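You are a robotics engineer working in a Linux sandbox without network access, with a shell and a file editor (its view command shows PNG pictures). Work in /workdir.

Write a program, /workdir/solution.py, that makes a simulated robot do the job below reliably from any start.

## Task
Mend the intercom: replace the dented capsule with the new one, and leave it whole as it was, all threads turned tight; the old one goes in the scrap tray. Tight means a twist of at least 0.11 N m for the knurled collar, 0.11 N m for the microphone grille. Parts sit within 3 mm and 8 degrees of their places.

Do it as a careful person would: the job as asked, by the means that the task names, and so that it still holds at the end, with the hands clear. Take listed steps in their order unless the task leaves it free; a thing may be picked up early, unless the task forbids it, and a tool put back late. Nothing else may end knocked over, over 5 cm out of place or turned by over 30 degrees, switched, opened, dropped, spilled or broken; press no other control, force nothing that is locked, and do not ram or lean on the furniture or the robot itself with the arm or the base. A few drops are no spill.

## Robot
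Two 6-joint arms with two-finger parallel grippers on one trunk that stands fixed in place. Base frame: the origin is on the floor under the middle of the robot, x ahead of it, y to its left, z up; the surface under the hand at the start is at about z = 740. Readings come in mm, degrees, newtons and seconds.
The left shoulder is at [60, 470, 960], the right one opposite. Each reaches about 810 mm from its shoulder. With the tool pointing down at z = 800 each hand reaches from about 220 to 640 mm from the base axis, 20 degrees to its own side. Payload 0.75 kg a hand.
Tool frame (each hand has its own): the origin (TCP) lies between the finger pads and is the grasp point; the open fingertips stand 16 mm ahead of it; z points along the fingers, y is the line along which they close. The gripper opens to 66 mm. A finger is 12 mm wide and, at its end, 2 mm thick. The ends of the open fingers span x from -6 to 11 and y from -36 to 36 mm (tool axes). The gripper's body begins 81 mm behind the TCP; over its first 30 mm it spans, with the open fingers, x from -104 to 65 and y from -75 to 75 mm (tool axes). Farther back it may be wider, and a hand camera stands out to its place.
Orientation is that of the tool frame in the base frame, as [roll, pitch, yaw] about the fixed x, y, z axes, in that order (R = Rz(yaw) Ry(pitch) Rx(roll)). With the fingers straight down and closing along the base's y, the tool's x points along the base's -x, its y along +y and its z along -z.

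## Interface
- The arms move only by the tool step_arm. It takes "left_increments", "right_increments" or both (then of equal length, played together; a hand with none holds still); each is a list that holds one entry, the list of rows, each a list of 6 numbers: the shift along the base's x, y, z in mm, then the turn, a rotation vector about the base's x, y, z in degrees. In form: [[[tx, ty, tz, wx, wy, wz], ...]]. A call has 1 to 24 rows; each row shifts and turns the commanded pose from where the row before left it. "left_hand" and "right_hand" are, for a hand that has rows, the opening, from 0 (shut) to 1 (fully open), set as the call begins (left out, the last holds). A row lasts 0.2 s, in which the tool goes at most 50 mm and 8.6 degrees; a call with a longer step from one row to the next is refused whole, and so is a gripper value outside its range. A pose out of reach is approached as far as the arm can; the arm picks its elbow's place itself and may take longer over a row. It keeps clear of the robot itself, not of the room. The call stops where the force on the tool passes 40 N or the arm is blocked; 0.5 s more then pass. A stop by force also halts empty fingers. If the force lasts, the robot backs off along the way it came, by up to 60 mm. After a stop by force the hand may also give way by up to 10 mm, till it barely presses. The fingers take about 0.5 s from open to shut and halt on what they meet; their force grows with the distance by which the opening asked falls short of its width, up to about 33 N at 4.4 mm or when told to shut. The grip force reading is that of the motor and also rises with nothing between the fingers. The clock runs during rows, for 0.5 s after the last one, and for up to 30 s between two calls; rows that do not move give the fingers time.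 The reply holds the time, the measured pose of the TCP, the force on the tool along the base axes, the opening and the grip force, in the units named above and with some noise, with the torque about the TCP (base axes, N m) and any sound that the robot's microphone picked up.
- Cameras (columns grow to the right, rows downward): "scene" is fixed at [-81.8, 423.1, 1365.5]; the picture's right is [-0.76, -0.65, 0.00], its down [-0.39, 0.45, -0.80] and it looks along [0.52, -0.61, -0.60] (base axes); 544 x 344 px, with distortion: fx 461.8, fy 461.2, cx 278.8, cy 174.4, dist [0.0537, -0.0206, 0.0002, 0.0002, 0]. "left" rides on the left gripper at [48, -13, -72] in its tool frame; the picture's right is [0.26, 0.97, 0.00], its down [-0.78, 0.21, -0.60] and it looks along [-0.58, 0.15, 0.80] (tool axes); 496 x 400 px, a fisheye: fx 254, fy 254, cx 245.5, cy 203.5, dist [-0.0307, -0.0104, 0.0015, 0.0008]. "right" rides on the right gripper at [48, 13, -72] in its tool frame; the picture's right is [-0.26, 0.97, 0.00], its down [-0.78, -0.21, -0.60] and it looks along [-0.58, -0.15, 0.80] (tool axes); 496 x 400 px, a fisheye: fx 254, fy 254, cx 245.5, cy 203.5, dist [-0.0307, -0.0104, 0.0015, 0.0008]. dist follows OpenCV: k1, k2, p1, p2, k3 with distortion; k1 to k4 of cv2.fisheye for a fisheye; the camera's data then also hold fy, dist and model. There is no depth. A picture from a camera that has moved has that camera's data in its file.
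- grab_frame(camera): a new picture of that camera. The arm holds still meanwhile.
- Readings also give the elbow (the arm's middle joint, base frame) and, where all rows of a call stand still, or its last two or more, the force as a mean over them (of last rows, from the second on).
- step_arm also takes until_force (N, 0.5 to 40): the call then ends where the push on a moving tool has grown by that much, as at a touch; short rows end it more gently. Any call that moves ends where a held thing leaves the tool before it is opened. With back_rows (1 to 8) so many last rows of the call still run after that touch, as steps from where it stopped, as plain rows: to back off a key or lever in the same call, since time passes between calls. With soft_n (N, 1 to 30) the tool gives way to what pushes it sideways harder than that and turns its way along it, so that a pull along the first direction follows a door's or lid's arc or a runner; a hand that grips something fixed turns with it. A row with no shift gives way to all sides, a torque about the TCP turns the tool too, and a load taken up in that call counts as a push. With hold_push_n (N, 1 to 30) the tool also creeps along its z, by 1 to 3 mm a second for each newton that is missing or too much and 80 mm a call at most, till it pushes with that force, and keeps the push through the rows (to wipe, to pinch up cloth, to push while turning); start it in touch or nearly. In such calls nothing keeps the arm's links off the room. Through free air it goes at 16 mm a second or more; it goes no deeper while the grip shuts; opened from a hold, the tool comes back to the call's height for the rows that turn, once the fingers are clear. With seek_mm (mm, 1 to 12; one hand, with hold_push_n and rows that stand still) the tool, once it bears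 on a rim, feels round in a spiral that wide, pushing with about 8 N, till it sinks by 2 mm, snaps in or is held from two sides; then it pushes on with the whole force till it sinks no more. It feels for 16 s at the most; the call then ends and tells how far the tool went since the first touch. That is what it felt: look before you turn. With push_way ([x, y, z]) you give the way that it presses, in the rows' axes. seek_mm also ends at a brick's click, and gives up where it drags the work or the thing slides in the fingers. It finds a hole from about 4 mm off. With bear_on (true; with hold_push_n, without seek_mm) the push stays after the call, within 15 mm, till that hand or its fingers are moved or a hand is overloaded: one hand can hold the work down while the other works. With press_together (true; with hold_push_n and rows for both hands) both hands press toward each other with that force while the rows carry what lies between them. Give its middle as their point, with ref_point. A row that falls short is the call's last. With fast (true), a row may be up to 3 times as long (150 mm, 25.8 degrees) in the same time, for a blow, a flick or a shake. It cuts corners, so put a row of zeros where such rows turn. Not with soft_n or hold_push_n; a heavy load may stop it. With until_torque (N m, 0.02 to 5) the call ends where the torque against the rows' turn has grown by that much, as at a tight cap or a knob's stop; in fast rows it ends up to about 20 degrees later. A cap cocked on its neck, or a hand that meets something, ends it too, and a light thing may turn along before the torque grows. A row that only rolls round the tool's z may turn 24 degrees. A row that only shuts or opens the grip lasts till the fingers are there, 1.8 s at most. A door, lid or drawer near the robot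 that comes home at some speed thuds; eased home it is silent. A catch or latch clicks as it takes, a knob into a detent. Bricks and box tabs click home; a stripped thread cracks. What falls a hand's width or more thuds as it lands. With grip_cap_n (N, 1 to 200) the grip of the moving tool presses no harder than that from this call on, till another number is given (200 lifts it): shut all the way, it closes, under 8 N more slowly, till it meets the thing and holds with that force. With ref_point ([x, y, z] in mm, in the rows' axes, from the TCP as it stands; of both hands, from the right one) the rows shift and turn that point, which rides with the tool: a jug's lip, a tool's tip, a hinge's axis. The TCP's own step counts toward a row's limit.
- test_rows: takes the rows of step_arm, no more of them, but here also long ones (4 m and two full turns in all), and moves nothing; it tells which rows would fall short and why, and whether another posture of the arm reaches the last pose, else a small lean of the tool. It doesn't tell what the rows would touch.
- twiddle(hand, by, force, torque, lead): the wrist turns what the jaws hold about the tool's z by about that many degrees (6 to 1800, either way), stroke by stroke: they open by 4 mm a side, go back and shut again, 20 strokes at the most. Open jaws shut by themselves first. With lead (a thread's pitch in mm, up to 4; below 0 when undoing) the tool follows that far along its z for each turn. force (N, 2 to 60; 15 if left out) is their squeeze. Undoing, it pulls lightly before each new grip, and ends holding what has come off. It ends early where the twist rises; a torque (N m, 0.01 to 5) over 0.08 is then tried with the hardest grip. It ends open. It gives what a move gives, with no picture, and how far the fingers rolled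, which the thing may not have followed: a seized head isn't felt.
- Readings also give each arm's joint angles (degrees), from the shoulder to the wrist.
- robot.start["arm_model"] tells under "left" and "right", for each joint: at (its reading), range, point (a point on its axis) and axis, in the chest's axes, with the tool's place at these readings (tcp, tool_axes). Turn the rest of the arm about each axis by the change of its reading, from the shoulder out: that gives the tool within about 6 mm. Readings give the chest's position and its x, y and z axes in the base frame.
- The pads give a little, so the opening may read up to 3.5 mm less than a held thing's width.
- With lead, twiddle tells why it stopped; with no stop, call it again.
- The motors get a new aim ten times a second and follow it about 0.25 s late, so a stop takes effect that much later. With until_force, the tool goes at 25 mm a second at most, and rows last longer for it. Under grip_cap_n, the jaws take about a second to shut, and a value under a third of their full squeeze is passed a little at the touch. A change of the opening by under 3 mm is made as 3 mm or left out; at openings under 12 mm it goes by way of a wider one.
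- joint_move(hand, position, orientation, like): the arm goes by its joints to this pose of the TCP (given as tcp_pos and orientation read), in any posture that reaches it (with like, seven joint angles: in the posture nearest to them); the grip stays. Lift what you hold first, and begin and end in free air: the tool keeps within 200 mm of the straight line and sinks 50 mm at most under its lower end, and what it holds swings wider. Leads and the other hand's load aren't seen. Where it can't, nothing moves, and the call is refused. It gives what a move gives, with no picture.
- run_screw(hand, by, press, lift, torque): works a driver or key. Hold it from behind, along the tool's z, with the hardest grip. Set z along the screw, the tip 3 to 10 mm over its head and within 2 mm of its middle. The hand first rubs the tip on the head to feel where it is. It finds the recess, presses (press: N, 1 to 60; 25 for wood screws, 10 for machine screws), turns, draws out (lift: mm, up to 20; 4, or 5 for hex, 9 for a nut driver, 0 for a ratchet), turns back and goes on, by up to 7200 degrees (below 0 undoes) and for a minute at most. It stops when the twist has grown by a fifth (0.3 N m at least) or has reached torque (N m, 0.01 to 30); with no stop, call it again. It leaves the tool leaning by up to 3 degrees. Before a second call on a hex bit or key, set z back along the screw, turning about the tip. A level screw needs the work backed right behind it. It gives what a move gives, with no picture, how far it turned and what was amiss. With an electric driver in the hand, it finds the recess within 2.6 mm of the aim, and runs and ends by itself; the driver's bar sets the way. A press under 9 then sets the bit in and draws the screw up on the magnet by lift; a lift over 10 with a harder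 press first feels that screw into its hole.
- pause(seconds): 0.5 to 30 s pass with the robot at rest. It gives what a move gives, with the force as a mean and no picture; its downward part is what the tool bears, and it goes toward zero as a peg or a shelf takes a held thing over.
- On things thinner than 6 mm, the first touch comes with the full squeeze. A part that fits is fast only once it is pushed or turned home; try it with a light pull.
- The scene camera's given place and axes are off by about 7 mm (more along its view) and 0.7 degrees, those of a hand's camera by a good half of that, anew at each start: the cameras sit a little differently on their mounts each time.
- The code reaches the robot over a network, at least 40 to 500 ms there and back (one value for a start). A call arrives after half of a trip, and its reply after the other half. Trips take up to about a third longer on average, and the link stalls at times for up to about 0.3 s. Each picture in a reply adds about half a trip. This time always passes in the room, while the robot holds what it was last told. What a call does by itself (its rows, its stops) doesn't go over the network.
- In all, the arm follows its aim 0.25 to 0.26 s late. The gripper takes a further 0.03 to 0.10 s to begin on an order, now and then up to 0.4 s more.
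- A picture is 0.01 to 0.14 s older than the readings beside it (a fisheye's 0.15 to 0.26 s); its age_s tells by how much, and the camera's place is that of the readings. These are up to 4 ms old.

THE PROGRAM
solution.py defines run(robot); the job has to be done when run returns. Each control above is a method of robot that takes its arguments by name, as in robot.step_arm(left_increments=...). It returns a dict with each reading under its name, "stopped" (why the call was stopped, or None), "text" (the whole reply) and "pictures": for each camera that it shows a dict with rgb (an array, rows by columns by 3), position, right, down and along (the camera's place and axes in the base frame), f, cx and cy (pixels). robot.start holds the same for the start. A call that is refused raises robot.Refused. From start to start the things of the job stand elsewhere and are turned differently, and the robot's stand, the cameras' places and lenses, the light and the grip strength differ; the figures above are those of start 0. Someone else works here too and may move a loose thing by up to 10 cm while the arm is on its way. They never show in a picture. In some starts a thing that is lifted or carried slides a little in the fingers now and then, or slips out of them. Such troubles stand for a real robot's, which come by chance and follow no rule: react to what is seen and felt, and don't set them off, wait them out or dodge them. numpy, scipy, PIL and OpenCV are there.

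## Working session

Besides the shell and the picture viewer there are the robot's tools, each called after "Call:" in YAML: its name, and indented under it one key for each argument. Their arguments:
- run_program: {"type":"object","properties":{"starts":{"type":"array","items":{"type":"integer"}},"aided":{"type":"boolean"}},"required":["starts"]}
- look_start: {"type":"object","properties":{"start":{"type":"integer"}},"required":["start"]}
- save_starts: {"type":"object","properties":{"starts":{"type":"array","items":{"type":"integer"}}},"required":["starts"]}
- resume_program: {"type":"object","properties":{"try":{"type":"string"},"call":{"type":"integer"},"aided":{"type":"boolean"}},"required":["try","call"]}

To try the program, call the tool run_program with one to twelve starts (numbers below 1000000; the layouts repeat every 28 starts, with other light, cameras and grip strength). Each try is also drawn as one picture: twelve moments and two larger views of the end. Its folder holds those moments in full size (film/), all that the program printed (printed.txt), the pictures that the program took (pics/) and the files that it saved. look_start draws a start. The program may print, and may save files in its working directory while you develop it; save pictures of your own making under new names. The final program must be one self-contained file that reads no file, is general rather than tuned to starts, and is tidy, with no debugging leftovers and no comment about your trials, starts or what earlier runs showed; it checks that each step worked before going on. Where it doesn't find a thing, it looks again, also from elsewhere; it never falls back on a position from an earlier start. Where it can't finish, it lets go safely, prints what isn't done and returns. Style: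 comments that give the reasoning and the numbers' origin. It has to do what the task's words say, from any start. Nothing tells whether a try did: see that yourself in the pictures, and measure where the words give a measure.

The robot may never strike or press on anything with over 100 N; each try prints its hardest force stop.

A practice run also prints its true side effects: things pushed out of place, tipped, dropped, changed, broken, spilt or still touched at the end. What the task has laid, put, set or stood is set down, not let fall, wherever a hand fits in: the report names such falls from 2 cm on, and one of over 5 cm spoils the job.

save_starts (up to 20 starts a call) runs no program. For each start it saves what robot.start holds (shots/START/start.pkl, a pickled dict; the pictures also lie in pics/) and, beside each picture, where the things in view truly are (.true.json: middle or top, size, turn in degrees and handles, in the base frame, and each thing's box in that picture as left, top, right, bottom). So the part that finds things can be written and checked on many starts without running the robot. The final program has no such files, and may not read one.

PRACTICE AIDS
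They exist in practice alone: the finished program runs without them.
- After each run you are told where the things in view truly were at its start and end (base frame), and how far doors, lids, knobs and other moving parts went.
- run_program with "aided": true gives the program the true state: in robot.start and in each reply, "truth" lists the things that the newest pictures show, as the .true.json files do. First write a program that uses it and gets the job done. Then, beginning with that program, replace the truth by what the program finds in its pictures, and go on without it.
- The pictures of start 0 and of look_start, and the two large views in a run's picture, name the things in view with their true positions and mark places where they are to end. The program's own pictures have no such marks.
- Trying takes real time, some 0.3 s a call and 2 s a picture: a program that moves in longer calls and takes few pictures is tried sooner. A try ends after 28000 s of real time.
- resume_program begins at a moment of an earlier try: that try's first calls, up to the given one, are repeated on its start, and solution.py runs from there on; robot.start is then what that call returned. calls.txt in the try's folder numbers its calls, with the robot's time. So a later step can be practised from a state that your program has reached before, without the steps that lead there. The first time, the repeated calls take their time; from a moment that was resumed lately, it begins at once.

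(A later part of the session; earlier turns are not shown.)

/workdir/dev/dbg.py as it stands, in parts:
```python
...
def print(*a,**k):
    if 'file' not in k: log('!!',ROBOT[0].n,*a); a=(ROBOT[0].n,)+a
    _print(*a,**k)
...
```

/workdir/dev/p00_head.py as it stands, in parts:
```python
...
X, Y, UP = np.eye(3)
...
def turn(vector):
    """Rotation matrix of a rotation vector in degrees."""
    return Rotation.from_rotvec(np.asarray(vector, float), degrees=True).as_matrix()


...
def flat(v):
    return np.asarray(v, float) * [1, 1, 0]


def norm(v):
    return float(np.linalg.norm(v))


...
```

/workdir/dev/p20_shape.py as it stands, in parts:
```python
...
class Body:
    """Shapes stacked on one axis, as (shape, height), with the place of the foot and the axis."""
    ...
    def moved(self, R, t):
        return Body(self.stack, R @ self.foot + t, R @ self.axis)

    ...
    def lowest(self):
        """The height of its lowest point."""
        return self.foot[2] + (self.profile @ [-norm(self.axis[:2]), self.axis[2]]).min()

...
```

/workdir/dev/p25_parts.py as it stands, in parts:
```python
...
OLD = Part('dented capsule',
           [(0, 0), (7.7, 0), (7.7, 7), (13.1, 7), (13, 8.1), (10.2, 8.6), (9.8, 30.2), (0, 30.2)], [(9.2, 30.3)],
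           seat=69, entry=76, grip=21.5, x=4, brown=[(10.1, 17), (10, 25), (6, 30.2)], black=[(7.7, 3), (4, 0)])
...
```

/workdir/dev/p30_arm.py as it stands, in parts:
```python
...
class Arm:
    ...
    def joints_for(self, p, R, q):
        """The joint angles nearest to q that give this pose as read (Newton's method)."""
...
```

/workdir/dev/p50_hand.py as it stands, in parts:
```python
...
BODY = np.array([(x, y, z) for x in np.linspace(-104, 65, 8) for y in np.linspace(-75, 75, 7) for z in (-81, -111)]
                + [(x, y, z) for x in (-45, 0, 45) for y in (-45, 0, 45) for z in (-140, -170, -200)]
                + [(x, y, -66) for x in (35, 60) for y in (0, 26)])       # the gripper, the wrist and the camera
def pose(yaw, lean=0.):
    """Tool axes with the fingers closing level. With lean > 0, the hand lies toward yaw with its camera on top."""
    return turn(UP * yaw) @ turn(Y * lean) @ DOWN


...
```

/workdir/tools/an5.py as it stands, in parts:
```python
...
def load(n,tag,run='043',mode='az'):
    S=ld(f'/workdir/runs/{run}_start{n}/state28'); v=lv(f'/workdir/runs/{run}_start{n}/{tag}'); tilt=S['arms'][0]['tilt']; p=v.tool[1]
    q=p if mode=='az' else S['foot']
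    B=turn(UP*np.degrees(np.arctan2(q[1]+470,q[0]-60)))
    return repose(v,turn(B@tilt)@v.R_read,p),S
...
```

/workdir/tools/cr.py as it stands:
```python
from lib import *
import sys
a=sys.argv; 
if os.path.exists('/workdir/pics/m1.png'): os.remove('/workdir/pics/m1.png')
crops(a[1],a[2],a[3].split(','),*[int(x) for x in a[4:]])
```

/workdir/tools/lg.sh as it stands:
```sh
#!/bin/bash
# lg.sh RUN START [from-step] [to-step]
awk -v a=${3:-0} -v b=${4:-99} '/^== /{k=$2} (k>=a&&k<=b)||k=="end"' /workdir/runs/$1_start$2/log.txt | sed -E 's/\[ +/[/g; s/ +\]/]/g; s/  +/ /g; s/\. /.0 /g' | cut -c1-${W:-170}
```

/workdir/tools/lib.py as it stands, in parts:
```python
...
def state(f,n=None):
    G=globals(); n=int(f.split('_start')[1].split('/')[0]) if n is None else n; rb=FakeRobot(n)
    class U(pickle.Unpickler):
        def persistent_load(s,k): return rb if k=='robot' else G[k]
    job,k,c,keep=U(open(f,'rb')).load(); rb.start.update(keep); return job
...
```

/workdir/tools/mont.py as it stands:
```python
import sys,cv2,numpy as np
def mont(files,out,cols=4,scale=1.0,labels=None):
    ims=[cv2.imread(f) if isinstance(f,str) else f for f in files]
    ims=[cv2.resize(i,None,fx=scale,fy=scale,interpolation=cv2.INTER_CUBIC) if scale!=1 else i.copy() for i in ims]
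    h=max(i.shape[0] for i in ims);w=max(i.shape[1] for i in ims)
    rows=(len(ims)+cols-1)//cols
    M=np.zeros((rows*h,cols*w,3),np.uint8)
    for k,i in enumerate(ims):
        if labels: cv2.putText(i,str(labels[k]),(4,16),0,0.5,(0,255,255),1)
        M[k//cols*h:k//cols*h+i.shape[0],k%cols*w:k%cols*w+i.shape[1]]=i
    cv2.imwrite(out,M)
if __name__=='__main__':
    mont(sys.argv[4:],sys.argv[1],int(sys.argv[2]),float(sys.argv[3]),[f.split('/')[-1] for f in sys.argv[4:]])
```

```bash
cd /workdir && W=190 tools/lg.sh 061 19 8 8 | grep -v "see mic" | head -32; W=190 tools/lg.sh 061 17 7 7 | sed -n '8,34p'
```

```text
== 8 put on the shock ring call 405 t 641 [interco 323 -155 778 y-37 t0]
 choose 3 [472.4 -486.9 768.2] yaw -47 lean 0
 411 see dented+shock [470.6 -484.0 740.5] d [0.9 -0.0 -1.2] tilt [0.0 0.] 0.81 0.78
 413 see dented+shock [469.6 -484.5 740.2] d [-0.9 -0.5 -0.3] tilt [0.0 0.] 0.71 0.77
 416 see dented+shock [469.6 -484.4 740.5] d [0.0 0.1 0.3] tilt [-0.0 0.] 0.73 0.78
 419 shut shock [4.4 0.0 17.3] w 26.0 p [473.3 -487.5 766.9] q [3.5 44.1 39.]
 421 held shock [4.2 -0.0 17.] 0.2 w 26.0 <[-0.2 -0.1 -0.3] 0 0.99 0.94> <[0.4 -0.0 -1.2] 2 1.00 0.93> [shock r 471 -484 782 y-117 t0]
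 425 held shock [4.2 -0.0 17.] 0.2 w 26.0 <[0.0 -0.1 0.] 0 0.98 0.91> <[-0.2 -0.1 0.4] -0 0.99 0.91> [shock r 323 -155 868 y-20 t1]
 431 held shock [4.1 -0.0 17.1] 0.2 w 26.0 <[-0.1 -0.1 0.1] 0 0.99 0.91> <[-0.1 -0.2 0.2] 0 0.99 0.92> [shock r 324 -155 854 y-20 t1]
 437 held shock [4.1 -0.0 17.2] 0.2 w 26.0 <[-0.0 -0.2 0.] 0 0.92 0.90> <[0.7 -0.0 -1.1] 2 0.95 0.90> [shock r 323 -156 846 y-20 t1]
 438 held shock [4.2 -0.0 17.1] 0.2 w 26.0 <[0.0 -0.2 -0.1] 0 0.94 0.91> <[0.1 -0.1 -0.2] 1 0.95 0.91> [shock r 323 -156 846 y-20 t1]
 453 feel True 862.6->837.2 of 834.6 0.2/3 0.3/2 0.4/2 0.5/3 0.3/2 0.2/3 0.4/3 0.9/6 2.6/8 lat [0.0 0.2]
 453 short 0.14
 lowered True sag [0.08, 0.03, 0.04, -0.06, -0.02, 0.12] [-0.04, -0.13, -0.02, 0.04, 0.11, -0.16]
 456 let go shock [322.8 -157.7 820.1] [-0.1 -0.2]
 458 sit shock ring [0.1 0.1 3.8] 0.67 0.72
 >> 469 step_arm stopped in row 1 (right hand): the held thing left the tool; the commanded pose is now the measured one
 469 shut shock [4.4 0.0 17.2] w 22.0 p [324.4 -153.0 842.] q [2.8 55.5 -4.8]
 471 feel True 842.0->842.1 of 835.2 1.5/-0 2.8/2 lat [0.5 0.5]
 474 let go shock [322.2 -155.8 824.8] [0.1 -0.3]
 476 sit shock ring [0.1 0.0 3.7] 0.63 0.7
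 >> 492 step_arm stopped in row 1 (right hand): the held thing left the tool; the commanded pose is now the measured one
 492 shut shock [3.3 0.0 17.2] w 21.7 p [326.6 -154.8 843.1] q [3.2 55.9 -5.5]
 495 feel True 843.1->841.7 of 836.4 0.3/2 1.4/6 2.6/8 lat [0.1 0.6]
 498 let go shock [324.7 -156.6 824.5] [0.6 -0.4]
 500 sit shock ring [0.0 0.1 4.1] 0.59 0.69
 513 shut shock [3.6 -0.0 17.8] w 21.7 p [326.0 -154.8 842.6] q [2.9 55.3 -5.1]
 516 feel True 842.6->841.4 of 835.5 0.2/7 1.6/9 3.1/12 lat [0.5 0.3]
!! 516 Trying again, since the shock ring does not sit in its place.
 519 let go shock [324.3 -157.2 823.8] [0.2 -0.3]
 527 see grille [366.9 -51.2 741.9] d [0.2 -0.0 0.2] tilt [-0.3 -2.1] 0.73 0.64
 531 see pop fi [438.7 -171.7 734.9] d [0.0 0.1 -6.9] tilt [-2.3 -0.2] 0.85 0.86
 391 held new ca [2.2 -0.0 26.7] -1.5 w 18.6 <[0.3 -0.4 -0.6] 0 0.64 0.76> <[-0.7 -0.5 -0.2] -1 0.82 0.87> [new cap 428 -112 857 y-163 t0]
 391 see mic [427.9 -110.5 741.1] d [0.3 0.3 -0.1] tilt [0.3 0.1] 0.91 0.83
 400 held new ca [2.2 -0.0 26.6] -1.5 w 18.6 <[0.1 -0.4 -0.1] -1 0.76 0.85> <[2.0 -0.5 -0.3] 2 0.77 0.85> [new cap 427 -113 840 y-163 t2]
 400 see mic [428.0 -110.5 741.1] d [-0.2 0.2 -0.] tilt [0.1 -0.2] 0.95 0.85
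 413 held new ca [2.3 -0.0 26.5] -1.5 w 18.6 <[0.0 -0.4 -0.] -1 0.83 0.89> <[0.1 -0.4 0.] -1 0.81 0.89> [new cap 428 -112 834 y-163 t3]
 413 see mic [428.0 -110.6 741.] d [0.4 -0.2 -0.1] tilt [0.2 0.2] 0.96 0.87
 414 held new ca [2.1 -0.0 26.8] -1.5 w 18.6 <[-0.1 -0.4 0.3] -1 0.86 0.90> <[0.1 -0.4 0.5] -1 0.82 0.88> [new cap 428 -112 834 y-163 t3]
 414 see mic [428.0 -110.6 740.9] d [-0.2 0.1 -0.1] tilt [0.1 0.] 0.95 0.86
 418 feel True 845.0->842.0 of 830.4 1.6/-2 0.7/6 2.6/7 4.3/10 lat [-0.9 -1.1]
 418 short 5.37
 419 push -5 False [429.0 -109.7 841.9] F [-4.0 -3.5 7.9]
 420 stirred 5.17
 422 feel True 841.8->841.9 of 830.4 2.0/8 3.9/9 lat [-0.1 0.1]
 422 short 5.27
 423 push -5 False [429.3 -108.1 841.9] F [2.8 3.8 9.6]
 424 stirred 5.27
 426 feel True 841.9->841.8 of 830.4 1.9/5 3.7/10 lat [-0.2 0.1]
 426 short 5.17
 427 push -5 False [429.1 -108.5 841.8] F [-0.5 -0.0 10.6]
 428 stirred 5.17
 430 feel True 841.8->841.8 of 830.4 1.9/7 3.8/12 lat [-0.1 0.2]
 430 short 5.17
 lowered False sag [-0.03, -0.21, -0.23, -0.05, 0.24, -0.03] [0.02, 0.01, -0.03, -0.04, -0.18, 0.07]
 433 held new ca [1.8 -0.0 26.8] -1.5 w 18.6 <[-0.3 -0.5 -0.] -1 0.83 0.89> <[0.4 -0.5 -0.3] -0 0.84 0.90> [new cap 429 -114 858 y-162 t3]
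 433 see mic [427.7 -110.5 741.2] d [-0.1 -0.1 0.3] tilt [0.2 0.1] 0.92 0.85
 440 held new ca [2.1 -0.0 26.4] -1.5 w 18.6 <[0.3 -0.5 -0.4] -1 0.82 0.89> <[0.6 -0.5 -0.2] -0 0.83 0.89> [new cap 428 -112 844 y-162 t4]
 440 see mic [427.7 -110.5 741.] d [-0.1 0.0 -0.2] tilt [0.2 0.] 0.92 0.85
```

```bash
cd /workdir && grep -h "held new\|shut new\|lowered" runs/061_start17/log.txt | sed -E 's/\[ +/[/g; s/ +\]/]/g; s/  +/ /g' | cut -c1-170 | sed -n '1,3p;8,22p'; python3 - <<'E'
import pickle
for n in (458,476,500):
    d=pickle.load(open(f'/workdir/runs/061_start19/{n}.view','rb')); print(n,[(t['name'],t['centre'],t['tilt'],t['size']) for t in d['truth'] if 'centre' in t and ('ring' in t['name'] or 'new' in t['name'])])
E
cd tools; python3 cr.py 061 19 438,458,476,500 45 5 4
```

```text
 384 shut new ca [3. -0. 26.6] w 18.6 p [500.1 -257.1 766.2] q [3.2 53.7 -137.6]
 386 held new ca [2.9 -0. 26.9] 0.4 w 18.6 <[-0.1 -0.4 0.4] 0 0.81 0.83> <[-0.3 -0.4 -0.] -0 0.79 0.82> [new cap 504 -258 783 y-46 t0]
 391 held new ca [2.2 -0. 26.7] -1.5 w 18.6 <[0.3 -0.4 -0.6] 0 0.64 0.76> <[-0.7 -0.5 -0.2] -1 0.82 0.87> [new cap 428 -112 857 y-163 t0]
 433 held new ca [1.8 -0. 26.8] -1.5 w 18.6 <[-0.3 -0.5 -0.] -1 0.83 0.89> <[0.4 -0.5 -0.3] -0 0.84 0.90> [new cap 429 -114 858 y-162 t3]
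 440 held new ca [2.1 -0. 26.4] -1.5 w 18.6 <[0.3 -0.5 -0.4] -1 0.82 0.89> <[0.6 -0.5 -0.2] -0 0.83 0.89> [new cap 428 -112 844 y-162 t4]
 454 held new ca [2.1 -0. 26.4] -1.5 w 18.6 <[0. -0.4 -0.] -1 0.75 0.85> <[0.5 -0.4 0.1] -0 0.78 0.87> [new cap 428 -112 836 y-162 t4]
 468 held new ca [2.2 -0. 26.3] -1.5 w 18.6 <[0.1 -0.5 -0.1] -1 0.74 0.84> <[0.6 -0.4 0.] 0 0.76 0.84> [new cap 428 -112 835 y-163 t4]
 lowered False sag [-0.04, -0.06, -0.31, -0.05, 0.28, 0.09] [0.03, -0.08, 0.02, -0.15, -0.11, -0.08]
 486 held new ca [2.1 -0. 26.5] -1.5 w 18.6 <[-0.1 -0.4 0.2] -1 0.83 0.90> <[0.5 -0.4 0.1] -0 0.82 0.89> [new cap 427 -111 857 y-162 t3]
 490 held new ca [1.7 -0. 27.] -1.5 w 18.6 <[-0.4 -0.5 0.6] -1 0.77 0.84> <[0.3 -0.4 0.3] -0 0.81 0.87> [new cap 429 -113 841 y-162 t3]
 496 held new ca [2.1 -0. 26.5] -1.5 w 18.6 <[0.4 -0.5 -0.5] -1 0.76 0.85> <[0.9 -0.4 -0.4] -0 0.73 0.83> [new cap 427 -113 836 y-162 t3]
 502 held new ca [2.2 -0. 26.3] -1.5 w 18.6 <[0.2 -0.4 -0.2] -1 0.73 0.83> <[0.6 -0.4 0.] 0 0.79 0.86> [new cap 428 -112 836 y-162 t3]
 lowered True sag [-0.07, 0.03, -0.34, 0.04, 0.37, 0.07] [-0.02, 0.01, 0.07, -0.1, 0.13, -0.05]
 lowered True sag [-0.04, -0.07, -0.19, -0.0, 0.13, -0.16] [0.02, -0.07, -0.22, -0.06, 0.15, -0.04]
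 lowered True sag [-0.03, 0.03, -0.34, 0.0, 0.21, 0.04] [0.05, 0.02, -0.25, -0.15, -0.04, -0.13]
 lowered True sag [0.4, 0.0, 1.02, -0.76, -0.22, 0.5] [-0.02, -0.03, -0.11, 0.03, -0.09, 0.17]
 lowered True sag [0.31, -0.01, 0.94, -0.77, -0.28, 0.5] [0.01, 0.06, 0.11, -0.1, -0.04, 0.02]
458 [('shock ring', [323.0, -155.0, 821.0], 0, [26.0, 26.0, 6.0]), ('new capsule', [323.0, -155.0, 825.0], 0, [26.0, 26.0, 31.0])]
476 [('shock ring', [323.0, -155.0, 821.0], 0, [26.0, 26.0, 6.0]), ('new capsule', [323.0, -155.0, 825.0], 0, [26.0, 26.0, 31.0])]
500 [('shock ring', [322.0, -154.0, 821.0], 0, [26.0, 26.0, 6.0]), ('new capsule', [323.0, -155.0, 825.0], 0, [26.0, 26.0, 31.0])]
```

View /workdir/pics/m1.png

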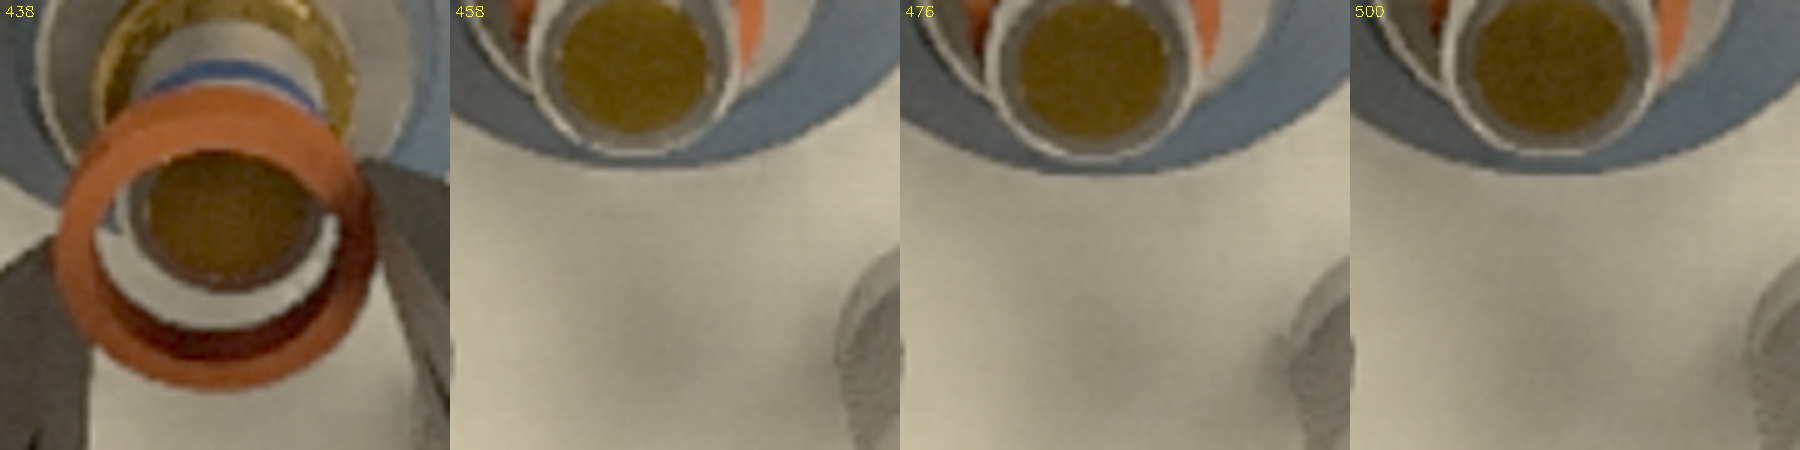

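```bash
cd /workdir/tools; ls ../runs/061_start13/*.pkl | xargs -n1 basename | tr '\n' ' '; python3 - <<'E'
from lib import *
j=state(glob.glob('/workdir/runs/061_start13/step12_*.pkl')[0]); a=j.arm
print(j.tray,j.foot)
held=Body(OLD,[4,0,32.5],-UP)
for up in (0,12):
  for lean in range(0,-66,-10):
    R=pose(58,lean); h=held.moved(R,0*UP); best=None
    for d in range(560,820,5):
        p=flat(a.shoulder)+d*turn(58*UP)@X+UP*(744+up)-flat(h.middle)-UP*h.lowest()
        q=a.joints_for(p,a.lean(p).T@R,np.array([58,50,40,0,60,0.])); w=norm(p-200*R[:,2]-a.shoulder)
        if q[1]<67 and w<597: best=d,q,w,(BODY@R.T+p)[:,2].min()-740
    print(up,lean,best)
E
```

```text
step0_0.pkl step10_853.pkl step11_907.pkl step12_1240.pkl step1_27.pkl step2_125.pkl step3_125.pkl step4_201.pkl step5_236.pkl step6_316.pkl step7_362.pkl step8_415.pkl step9_471.pkl (array([470.  , 165.  , 752.17]), 114) [ 331.14 -101.89  741.5 ]
0 0 (585, array([58.36, 66.52, 32.87, -1.05, 82.34, -4.5 ]), 589.2255001270736, np.float64(102.5))
0 -10 (620, array([58.06, 65.27, 35.47, -0.19, 71.02, -4.98]), 586.3749086761158, np.float64(92.61635669038844))
0 -20 (655, array([57.77, 65.13, 37.21,  0.9 , 59.47, -5.73]), 584.4373346115904, np.float64(80.04015022477961))
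0 -30 (690, array([57.48, 66.55, 37.13,  2.43, 48.19, -6.94]), 584.8333422640453, np.float64(65.15350227276338))
0 -40 (715, array([57.19, 66.19, 41.97,  5.16, 33.84, -9.44]), 579.1297639414054, np.float64(48.40873609935454))
0 -50 (735, array([ 56.93,  66.85,  45.99,  11.8 ,  19.47, -15.9 ]), 573.94980204624, np.float64(30.31463295147148))
0 -60 (740, array([ 56.66,  66.06,  54.1 ,  70.06,   5.21, -74.12]), 560.7760599134649, np.float64(12.59751017763972))
12 0 (585, array([58.36, 65.59, 32.42, -1.04, 83.72, -4.52]), 589.6794807350853, np.float64(114.5))
12 -10 (625, array([58.06, 66.86, 29.96, -0.19, 74.94, -4.99]), 591.7952368572195, np.float64(104.61635669038844))
12 -20 (660, array([57.77, 66.4 , 32.32,  0.87, 63.09, -5.67]), 589.6870000952814, np.float64(92.04015022477961))
12 -30 (690, array([57.48, 65.38, 37.14,  2.38, 49.35, -6.87]), 584.7718016259429, np.float64(77.15350227276338))
12 -40 (720, array([57.2 , 66.7 , 38.52,  4.79, 36.76, -8.98]), 583.6177925239239, np.float64(60.40873609935454))
12 -50 (740, array([ 56.93,  66.93,  43.36,  10.48,  21.97, -14.48]), 577.8501244229712, np.float64(42.31463295147148))
12 -60 (750, array([ 56.68,  66.95,  49.6 ,  42.22,   7.26, -46.12]), 568.9120562460668, np.float64(24.59751017763972))
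```

```bash
cd /workdir; wc -l dev/*.py; cat dev/p00_head.py dev/p10_view.py dev/p15_mount.py
```

```text
    10 dev/b1.py
    11 dev/b10.py
    12 dev/b2.py
    18 dev/b3.py
    18 dev/b4.py
    14 dev/b5.py
    15 dev/b6.py
    15 dev/b7.py
    33 dev/b8.py
     9 dev/b9.py
    96 dev/dbg.py
    24 dev/e1.py
    15 dev/e2.py
    11 dev/e3.py
    25 dev/e4.py
    19 dev/e5.py
    26 dev/e6.py
    22 dev/e7.py
    18 dev/e8.py
    25 dev/e9.py
     1 dev/go.py
    56 dev/lib0.py
    36 dev/lib1.py
    61 dev/p00_head.py
   140 dev/p10_view.py
    90 dev/p15_mount.py
   218 dev/p20_shape.py
    45 dev/p25_parts.py
   303 dev/p30_arm.py
    94 dev/p40_scene.py
   323 dev/p50_hand.py
   479 dev/p60_job.py
    24 dev/x1.py
    20 dev/x10.py
    15 dev/x11.py
    13 dev/x12.py
    10 dev/x13.py
    24 dev/x14.py
    18 dev/x2.py
    23 dev/x3.py
    21 dev/x4.py
    19 dev/x5.py
    24 dev/x6.py
    18 dev/x7.py
    17 dev/x8.py
    10 dev/x9.py
    84 dev/xlib.py
  2622 total
from copy import copy
from functools import partial

import numpy as np
import cv2
from scipy import ndimage
from scipy.spatial.transform import Rotation

X, Y, UP = np.eye(3)
DOWN = np.diag([-1., 1., -1.])      # tool axes with the fingers straight down


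def turn(vector):
    """Rotation matrix of a rotation vector in degrees."""
    return Rotation.from_rotvec(np.asarray(vector, float), degrees=True).as_matrix()


def turn_of(matrix):
    """Rotation vector, in degrees, of a rotation matrix."""
    return Rotation.from_matrix(matrix).as_rotvec(degrees=True)


def wrap(degrees):
    return (degrees + 180) % 360 - 180


def heading(v):
    """The bearing of a vector seen from above, in degrees."""
    return float(np.degrees(np.arctan2(v[1], v[0])))


def flat(v):
    return np.asarray(v, float) * [1, 1, 0]


def norm(v):
    return float(np.linalg.norm(v))


def unit(v):
    v = np.asarray(v, float)
    return v / (np.linalg.norm(v, axis=-1, keepdims=True) + 1e-12)


def swing(a, b):
    """The smallest rotation that takes direction a to direction b."""
    a, b = unit(a), unit(b)
    axis = np.cross(a, b)
    return turn(unit(axis) * np.degrees(np.arctan2(norm(axis), a @ b)))


def angle(a, b):
    return float(np.degrees(np.arccos(np.clip(unit(a) @ unit(b), -1, 1))))


def across(axis):
    """Two unit vectors that are square to the axis and to each other."""
    u = unit(np.cross(axis, [0, 1, 0] if abs(axis[1]) < 0.8 else [1, 0, 0]))
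    return u, np.cross(axis, u)


# ---------------------------------------------------------------- pictures

# Hue (degrees) and range of strength of each colour, measured in the plane of log(R/G) and log(B/G)
# with the grey mat as its origin. That takes out the light, the shadows and the camera's cast.
COLOURS = {'blue': (122, 0.22, 1), 'green': (-150, 0.22, 1), 'red': (-3, 0.7, 2), 'orange': (-37, 0.75, 2),
           'brown': (-52, 0.5, 1), 'brass': (-74, 0.45, 1), 'yellow': (-80, 1.1, 2)}


class View:
    """A picture with its lens. R and t place the camera in the frame that is worked in."""

    def __init__(self, picture, R=None, t=None, grey=0.):
        self.rgb = np.asarray(picture['rgb'], np.float32)
        self.smooth = cv2.GaussianBlur(self.rgb, (0, 0), 0.6)
        log = np.log(self.smooth + 6)
        self.tint = (np.dstack([log[..., 0] - log[..., 1], log[..., 2] - log[..., 1], log.mean(2)]) - grey).astype(np.float32)
        self.maps = {}
        self.f = np.array([picture['f'], picture.get('fy', picture['f'])], float)
        self.c = np.array([picture['cx'], picture['cy']], float)
        self.k = np.asarray(picture.get('dist', np.zeros(5)), float)
        self.fisheye = picture.get('model') == 'fisheye'
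        if R is None:
            axes = np.array([picture['right'], picture['down'], picture['along']], float).T
            R, t = Rotation.from_matrix(axes).as_matrix(), picture['position']
        self.R, self.t = R, np.array(t, float)
        self.hidden, self.slopes = np.zeros(self.rgb.shape[:2], bool), None
        if self.fisheye:
            # The lens's image circle ends about 255 px from the centre.
            v, u = np.indices(self.hidden.shape)
            self.hidden = np.hypot(u - self.c[0], v - self.c[1]) > 250

    def bend(self, r):
        """The lens's radial factor (the scene lens's tangential terms are below 0.1 px)."""
        k, s = self.k, r * r
        if self.fisheye:
            return 1 + s * (k[0] + s * (k[1] + s * (k[2] + s * k[3])))
        s = np.minimum(s, 1.5)
        return 1 + s * (k[0] + s * (k[1] + s * k[4]))

    def project(self, points):
        p = (np.asarray(points, float) - self.t) @ self.R
        side = np.hypot(p[..., 0], p[..., 1]) + 1e-9
        r = np.arctan2(side, p[..., 2]) if self.fisheye else side / np.maximum(p[..., 2], 1e-6)
        return self.c + self.f * p[..., :2] * (r * self.bend(r) / side)[..., None]

    def rays(self, pixels):
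        p = (np.asarray(pixels, float) - self.c) / self.f
        side = np.hypot(p[..., 0], p[..., 1]) + 1e-9
        r = side
        for _ in range(8):
            r = side / self.bend(r)
        off = r if self.fisheye else np.arctan(r)
        return np.concatenate([p * (np.sin(off) / side)[..., None], np.cos(off)[..., None]], -1) @ self.R.T

    def on_plane(self, pixels, point, normal=UP):
        """Where the pixels' rays meet a plane."""
        rays = self.rays(pixels)
        return self.t + rays * ((point - self.t) @ normal / (rays @ normal))[..., None]

    def shows(self, pixels, margin=3):
        h, w = self.hidden.shape
        u, v = np.round(np.clip(pixels[..., 0], -1, w)).astype(int), np.round(np.clip(pixels[..., 1], -1, h)).astype(int)
        inside = (u >= margin) & (u < w - margin) & (v >= margin) & (v < h - margin)
        return inside & ~self.hidden[np.clip(v, 0, h - 1), np.clip(u, 0, w - 1)]

    def sample(self, pixels, image=None):
        """The picture's colours at fractional pixels."""
        image = self.smooth if image is None else image
        flat = np.asarray(pixels, np.float32).reshape(-1, 2)
        pad = np.concatenate([flat, np.zeros((-len(flat) % 256 or 256, 2), np.float32)]).reshape(-1, 256, 2)
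        out = cv2.remap(image, pad, None, cv2.INTER_LINEAR, borderMode=cv2.BORDER_REPLICATE)
        return out.reshape((-1,) + image.shape[2:])[:len(flat)].reshape(pixels.shape[:-1] + image.shape[2:])

    def likeness(self, colour):
        """A picture of how much each pixel has this colour, from 0 to 1."""
        if colour not in self.maps:
            u, v, light = np.moveaxis(self.tint, 2, 0)
            if colour == 'black':       # under a quarter of the mat's brightness, which no shadow reaches
                like = np.clip(2 * (-1.0 - light), 0, 1)
            elif colour == 'steel':     # has no colour of its own, but shows against the plain mat
                like = ~self.mat() * np.exp(-0.5 * (np.hypot(u, v) / 0.12) ** 2)
            else:
                hue, low, high = COLOURS[colour]
                off = wrap(np.degrees(np.arctan2(v, u)) - hue)
                like = np.interp(np.hypot(u, v), [low / 2, low, high, 1.3 * high], [0, 1, 1, 0]) * np.exp(-0.5 * (off / 13) ** 2)
            self.maps[colour] = (like * ~self.hidden).astype(np.float32)
        return self.maps[colour]

    def mat(self):
        """The pixels that show the bare mat: the largest stretch of grey without an edge in it."""
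        if 'mat' not in self.maps:
            tint = cv2.GaussianBlur(self.tint, (0, 0), 1.0)
            slope = np.sqrt(sum((cv2.Sobel(tint, cv2.CV_32F, *d, ksize=3) ** 2).sum(2) for d in ((1, 0), (0, 1)))) / 8
            plain = (slope < 0.022) & (np.hypot(tint[..., 0], tint[..., 1]) < 0.14) & (tint[..., 2] > -1.3) & ~self.hidden
            # Grain leaves specks in the mat and gaps in faint edges; both are closed.
            plain = ndimage.binary_opening(ndimage.median_filter(plain, 3), np.ones((5, 5)))
            labels, _ = ndimage.label(plain)
            sizes = np.bincount(labels.ravel(), minlength=2)
            sizes[0] = 0
            self.maps['mat'] = (labels == sizes.argmax()) & plain
        return self.maps['mat']

    def response(self, pixels, normals):
        """How strongly the picture changes along the normals at these pixels, from 0 to 1."""
        if self.slopes is None:
            soft = cv2.GaussianBlur(self.rgb, (0, 0), 1.0)
            gx, gy = (cv2.Sobel(soft, cv2.CV_32F, *d, ksize=3) / 4 / (np.linalg.norm(soft, axis=2, keepdims=True) + 40)
                      for d in ((1, 0), (0, 1)))
            tensor = np.stack([(gx * gx).sum(2), (gx * gy).sum(2), (gy * gy).sum(2)], -1)
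            size = tensor[..., 0] + tensor[..., 2]
            # Doubled-angle form: an edge counts for its direction, and texture cancels out.
            self.slopes = (np.stack([tensor[..., 0] - tensor[..., 2], 2 * tensor[..., 1]], -1)
                           / (size + 0.07 ** 2)[..., None] * ~self.hidden[..., None]).astype(np.float32)
        slope = self.sample(pixels, self.slopes)
        x, y = normals[..., 0], normals[..., 1]
        return np.maximum(slope[..., 0] * (x * x - y * y) + slope[..., 1] * 2 * x * y, 0) ** 2

    def edges(self, pixels, normals, reach, sign=0):
        """Searches each normal for the clearest colour step; gives its offset (px) and contrast.

        sign +1 takes only steps that brighten along the normal, -1 only those that darken.
        """
        steps = np.arange(-reach - 1.5, reach + 1.51, 0.5)
        along = normals[:, ::-1] * [1, -1]
        line = pixels[:, None] + steps[None, :, None] * normals[:, None]
        colour = sum(self.sample(line + k * along[:, None]) for k in (-1, 0, 1)) / 3
        step = colour[:, 4:] - colour[:, :-4]
        size = np.linalg.norm(step, axis=2)
        # Contrast is counted against the local brightness, so that edges in shadow count too.
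        contrast = size / (np.linalg.norm(colour[:, 2:-2], axis=2) + 40)
        contrast = contrast * np.where(sign * np.ones(len(pixels))[:, None].T * step.sum(2).T < 0, 0, 1).T
        offsets = steps[2:-2]
        peak = (size[:, 1:-1] >= size[:, :-2]) & (size[:, 1:-1] > size[:, 2:])
        score = np.sqrt(contrast[:, 1:-1]) * peak * np.exp(-0.5 * (offsets[1:-1] / (0.8 * reach)) ** 2)
        i, best = np.arange(len(pixels)), score.argmax(1) + 1
        before, here, after = size[i, best - 1], size[i, best], size[i, best + 1]
        fine = 0.25 * (before - after) / np.minimum(before - 2 * here + after, -1e-6)
        return offsets[best] + np.clip(fine, -0.5, 0.5), contrast[i, best] * (score.max(1) > 0)


# ---------------------------------------------------------------- the hand cameras

# The right camera's nominal place and axes in the tool frame; the left one is its mirror image.
MOUNT_AT = np.array([48.3, 12.9, -72.])
MOUNT_AXES = np.array([[-0.2559, -0.7758, -0.5768], [0.9667, -0.2052, -0.1528], [0.0002, -0.5967, 0.8025]])
# Three straight edges of each finger (back, end, pad) as the hand's own camera sees them, measured
# in its pictures: two points each, in tool axes, y counted outward from the pad. The finger on the
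# camera's side comes first.
FINGER_EDGES = np.array([
    [[[8.16, 2.04, 15.11], [15.07, 17.0, -19.51]],
     [[6.75, -0.04, 15.93], [1.69, -0.14, 15.64]],
     [[-2.47, 0.06, 13.91], [-22.38, 5.5, -40.67]]],
    [[[8.14, 2.3, 14.75], [15.21, 16.83, -19.69]],
     [[6.77, -0.01, 15.9], [1.71, -0.12, 15.67]],
     [[-2.51, 0.12, 13.83], [-22.6, 5.9, -40.62]]]])


class Mount:
    """Where a hand's camera truly sits on its gripper; its own fingers serve as the gauge."""

    def __init__(self, hand):
        self.side = 1 if hand == 'right' else -1
        self.nominal = np.diag([1, self.side, 1]) @ Rotation.from_matrix(MOUNT_AXES).as_matrix() @ np.diag([self.side, 1, 1])
        self.R, self.t, self.grey = self.nominal, MOUNT_AT * [1, self.side, 1], 0.

    def fingers(self, width):
        """The ends of the six finger edges at this opening."""
        ends = FINGER_EDGES.copy()
        ends[..., 1] = (ends[..., 1] + width / 2) * np.array([1, -1])[:, None, None] * self.side
        return ends

    def finger_lines(self, view, width):
        points, tangents = [], []
        for finger, ends in zip((self.side, -self.side), self.fingers(width)):
            for (a, b), count in zip(ends, (25, 6, 40)):
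                points.append(a + (b - a) * np.linspace(0, 1, count)[:, None])
                tangents.append(np.tile(finger * unit(b - a), (count, 1)))
        points = np.concatenate(points)
        pixels = view.project(points)
        normals = unit(view.project(points + 0.1 * np.concatenate(tangents)) - pixels)[:, ::-1] * [1, -1]
        inward = np.tile(np.repeat([-1, 1, 1], (25, 6, 40)), 2)
        return points, pixels, normals * inward[:, None]

    def calibrate(self, shots):
        """Fits the mount to (picture, opening) pairs; gives the share of the edges that was met."""
        start = MOUNT_AT * [1, self.side, 1]
        views = [(View(picture, self.nominal, start), width) for picture, width in shots]
        view, width = views[0]
        tints = view.tint[~view.hidden]     # the brighter half of the picture is nearly all mat
        self.grey = np.median(tints[tints[:, 2] > np.median(tints[:, 2])], 0)
        points, _, normals = (a[::2] for a in self.finger_lines(view, width))
        grid = np.stack(np.meshgrid(np.arange(-12., 13), np.arange(-12., 13), np.arange(-12., 13, 2)), -1).reshape(-1, 3)
        pixels, light = view.project(points - grid[:, None]), np.log(view.smooth.mean(2) + 10)
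        darker = view.sample(pixels - 2.5 * normals, light) - view.sample(pixels + 2.5 * normals, light)
        error = np.r_[grid[np.clip(darker, -0.5, 0.5).mean(1).argmax()], 0, 0, 0]
        prior = 1 / np.r_[4, 4, 4, 0.3, 0.3, 0.3] ** 2      # the mounts' stated scatter, mm and degrees
        for reach in (5, 3, 2, 2):
            rows, gaps, weights = [], [], []
            for view, width in views:
                view.R, view.t = turn(error[3:]) @ self.nominal, start + error[:3]
                points, pixels, normals = self.finger_lines(view, width)
                gap, contrast = view.edges(pixels, normals, reach, -1)
                moves = list(np.eye(3)) + [np.cross(a, points - view.t) * np.pi / 180 for a in np.eye(3)]
                rows.append(np.stack([((view.project(points - 0.05 * m) - pixels) * normals).sum(1) / 0.05
                                      for m in moves], 1))
                gaps.append(gap)
                weights.append((contrast > 0.25) & view.shows(pixels))
            A, gap, weight = np.concatenate(rows), np.concatenate(gaps), np.concatenate(weights)
            change = np.zeros(6)
            for scale in np.geomspace(0.5 * reach, 0.15 * reach, 5):
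                w = 0.5 * weight / (1 + ((gap - A @ change) / scale) ** 2)
                change = np.linalg.solve(A.T @ (A * w[:, None]) + np.diag(prior), A.T @ (w * gap) - prior * error)
            error = error + change
        self.R, self.t = turn(error[3:]) @ self.nominal, start + error[:3]
        return float(np.mean(weight & (np.abs(gap - A @ change) < 0.6)))

    def view(self, picture, width):
        """The picture in tool axes, with the fingers blanked out."""
        view = View(picture, self.R, self.t, self.grey)
        mask = np.zeros(view.hidden.shape, np.uint8)
        for finger, (back, end, pad) in zip((self.side, -self.side), self.fingers(width)):
            y = finger * width / 2
            corners = np.array([[10, y, 16], end[1], pad[0], pad[1] + 0.55 * (pad[1] - pad[0]),
                                [20, y + finger * 60, -70], [36, y + finger * 30, -45], back[1], back[0]])
            rim = np.concatenate([np.linspace(a, b, 8) for a, b in zip(corners, np.roll(corners, -1, 0))])
            cv2.fillPoly(mask, [np.round(view.project(rim)).astype(np.int32)], 1)
        view.hidden = view.hidden | (cv2.dilate(mask, np.ones((5, 5), np.uint8)) > 0)
        return view
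```

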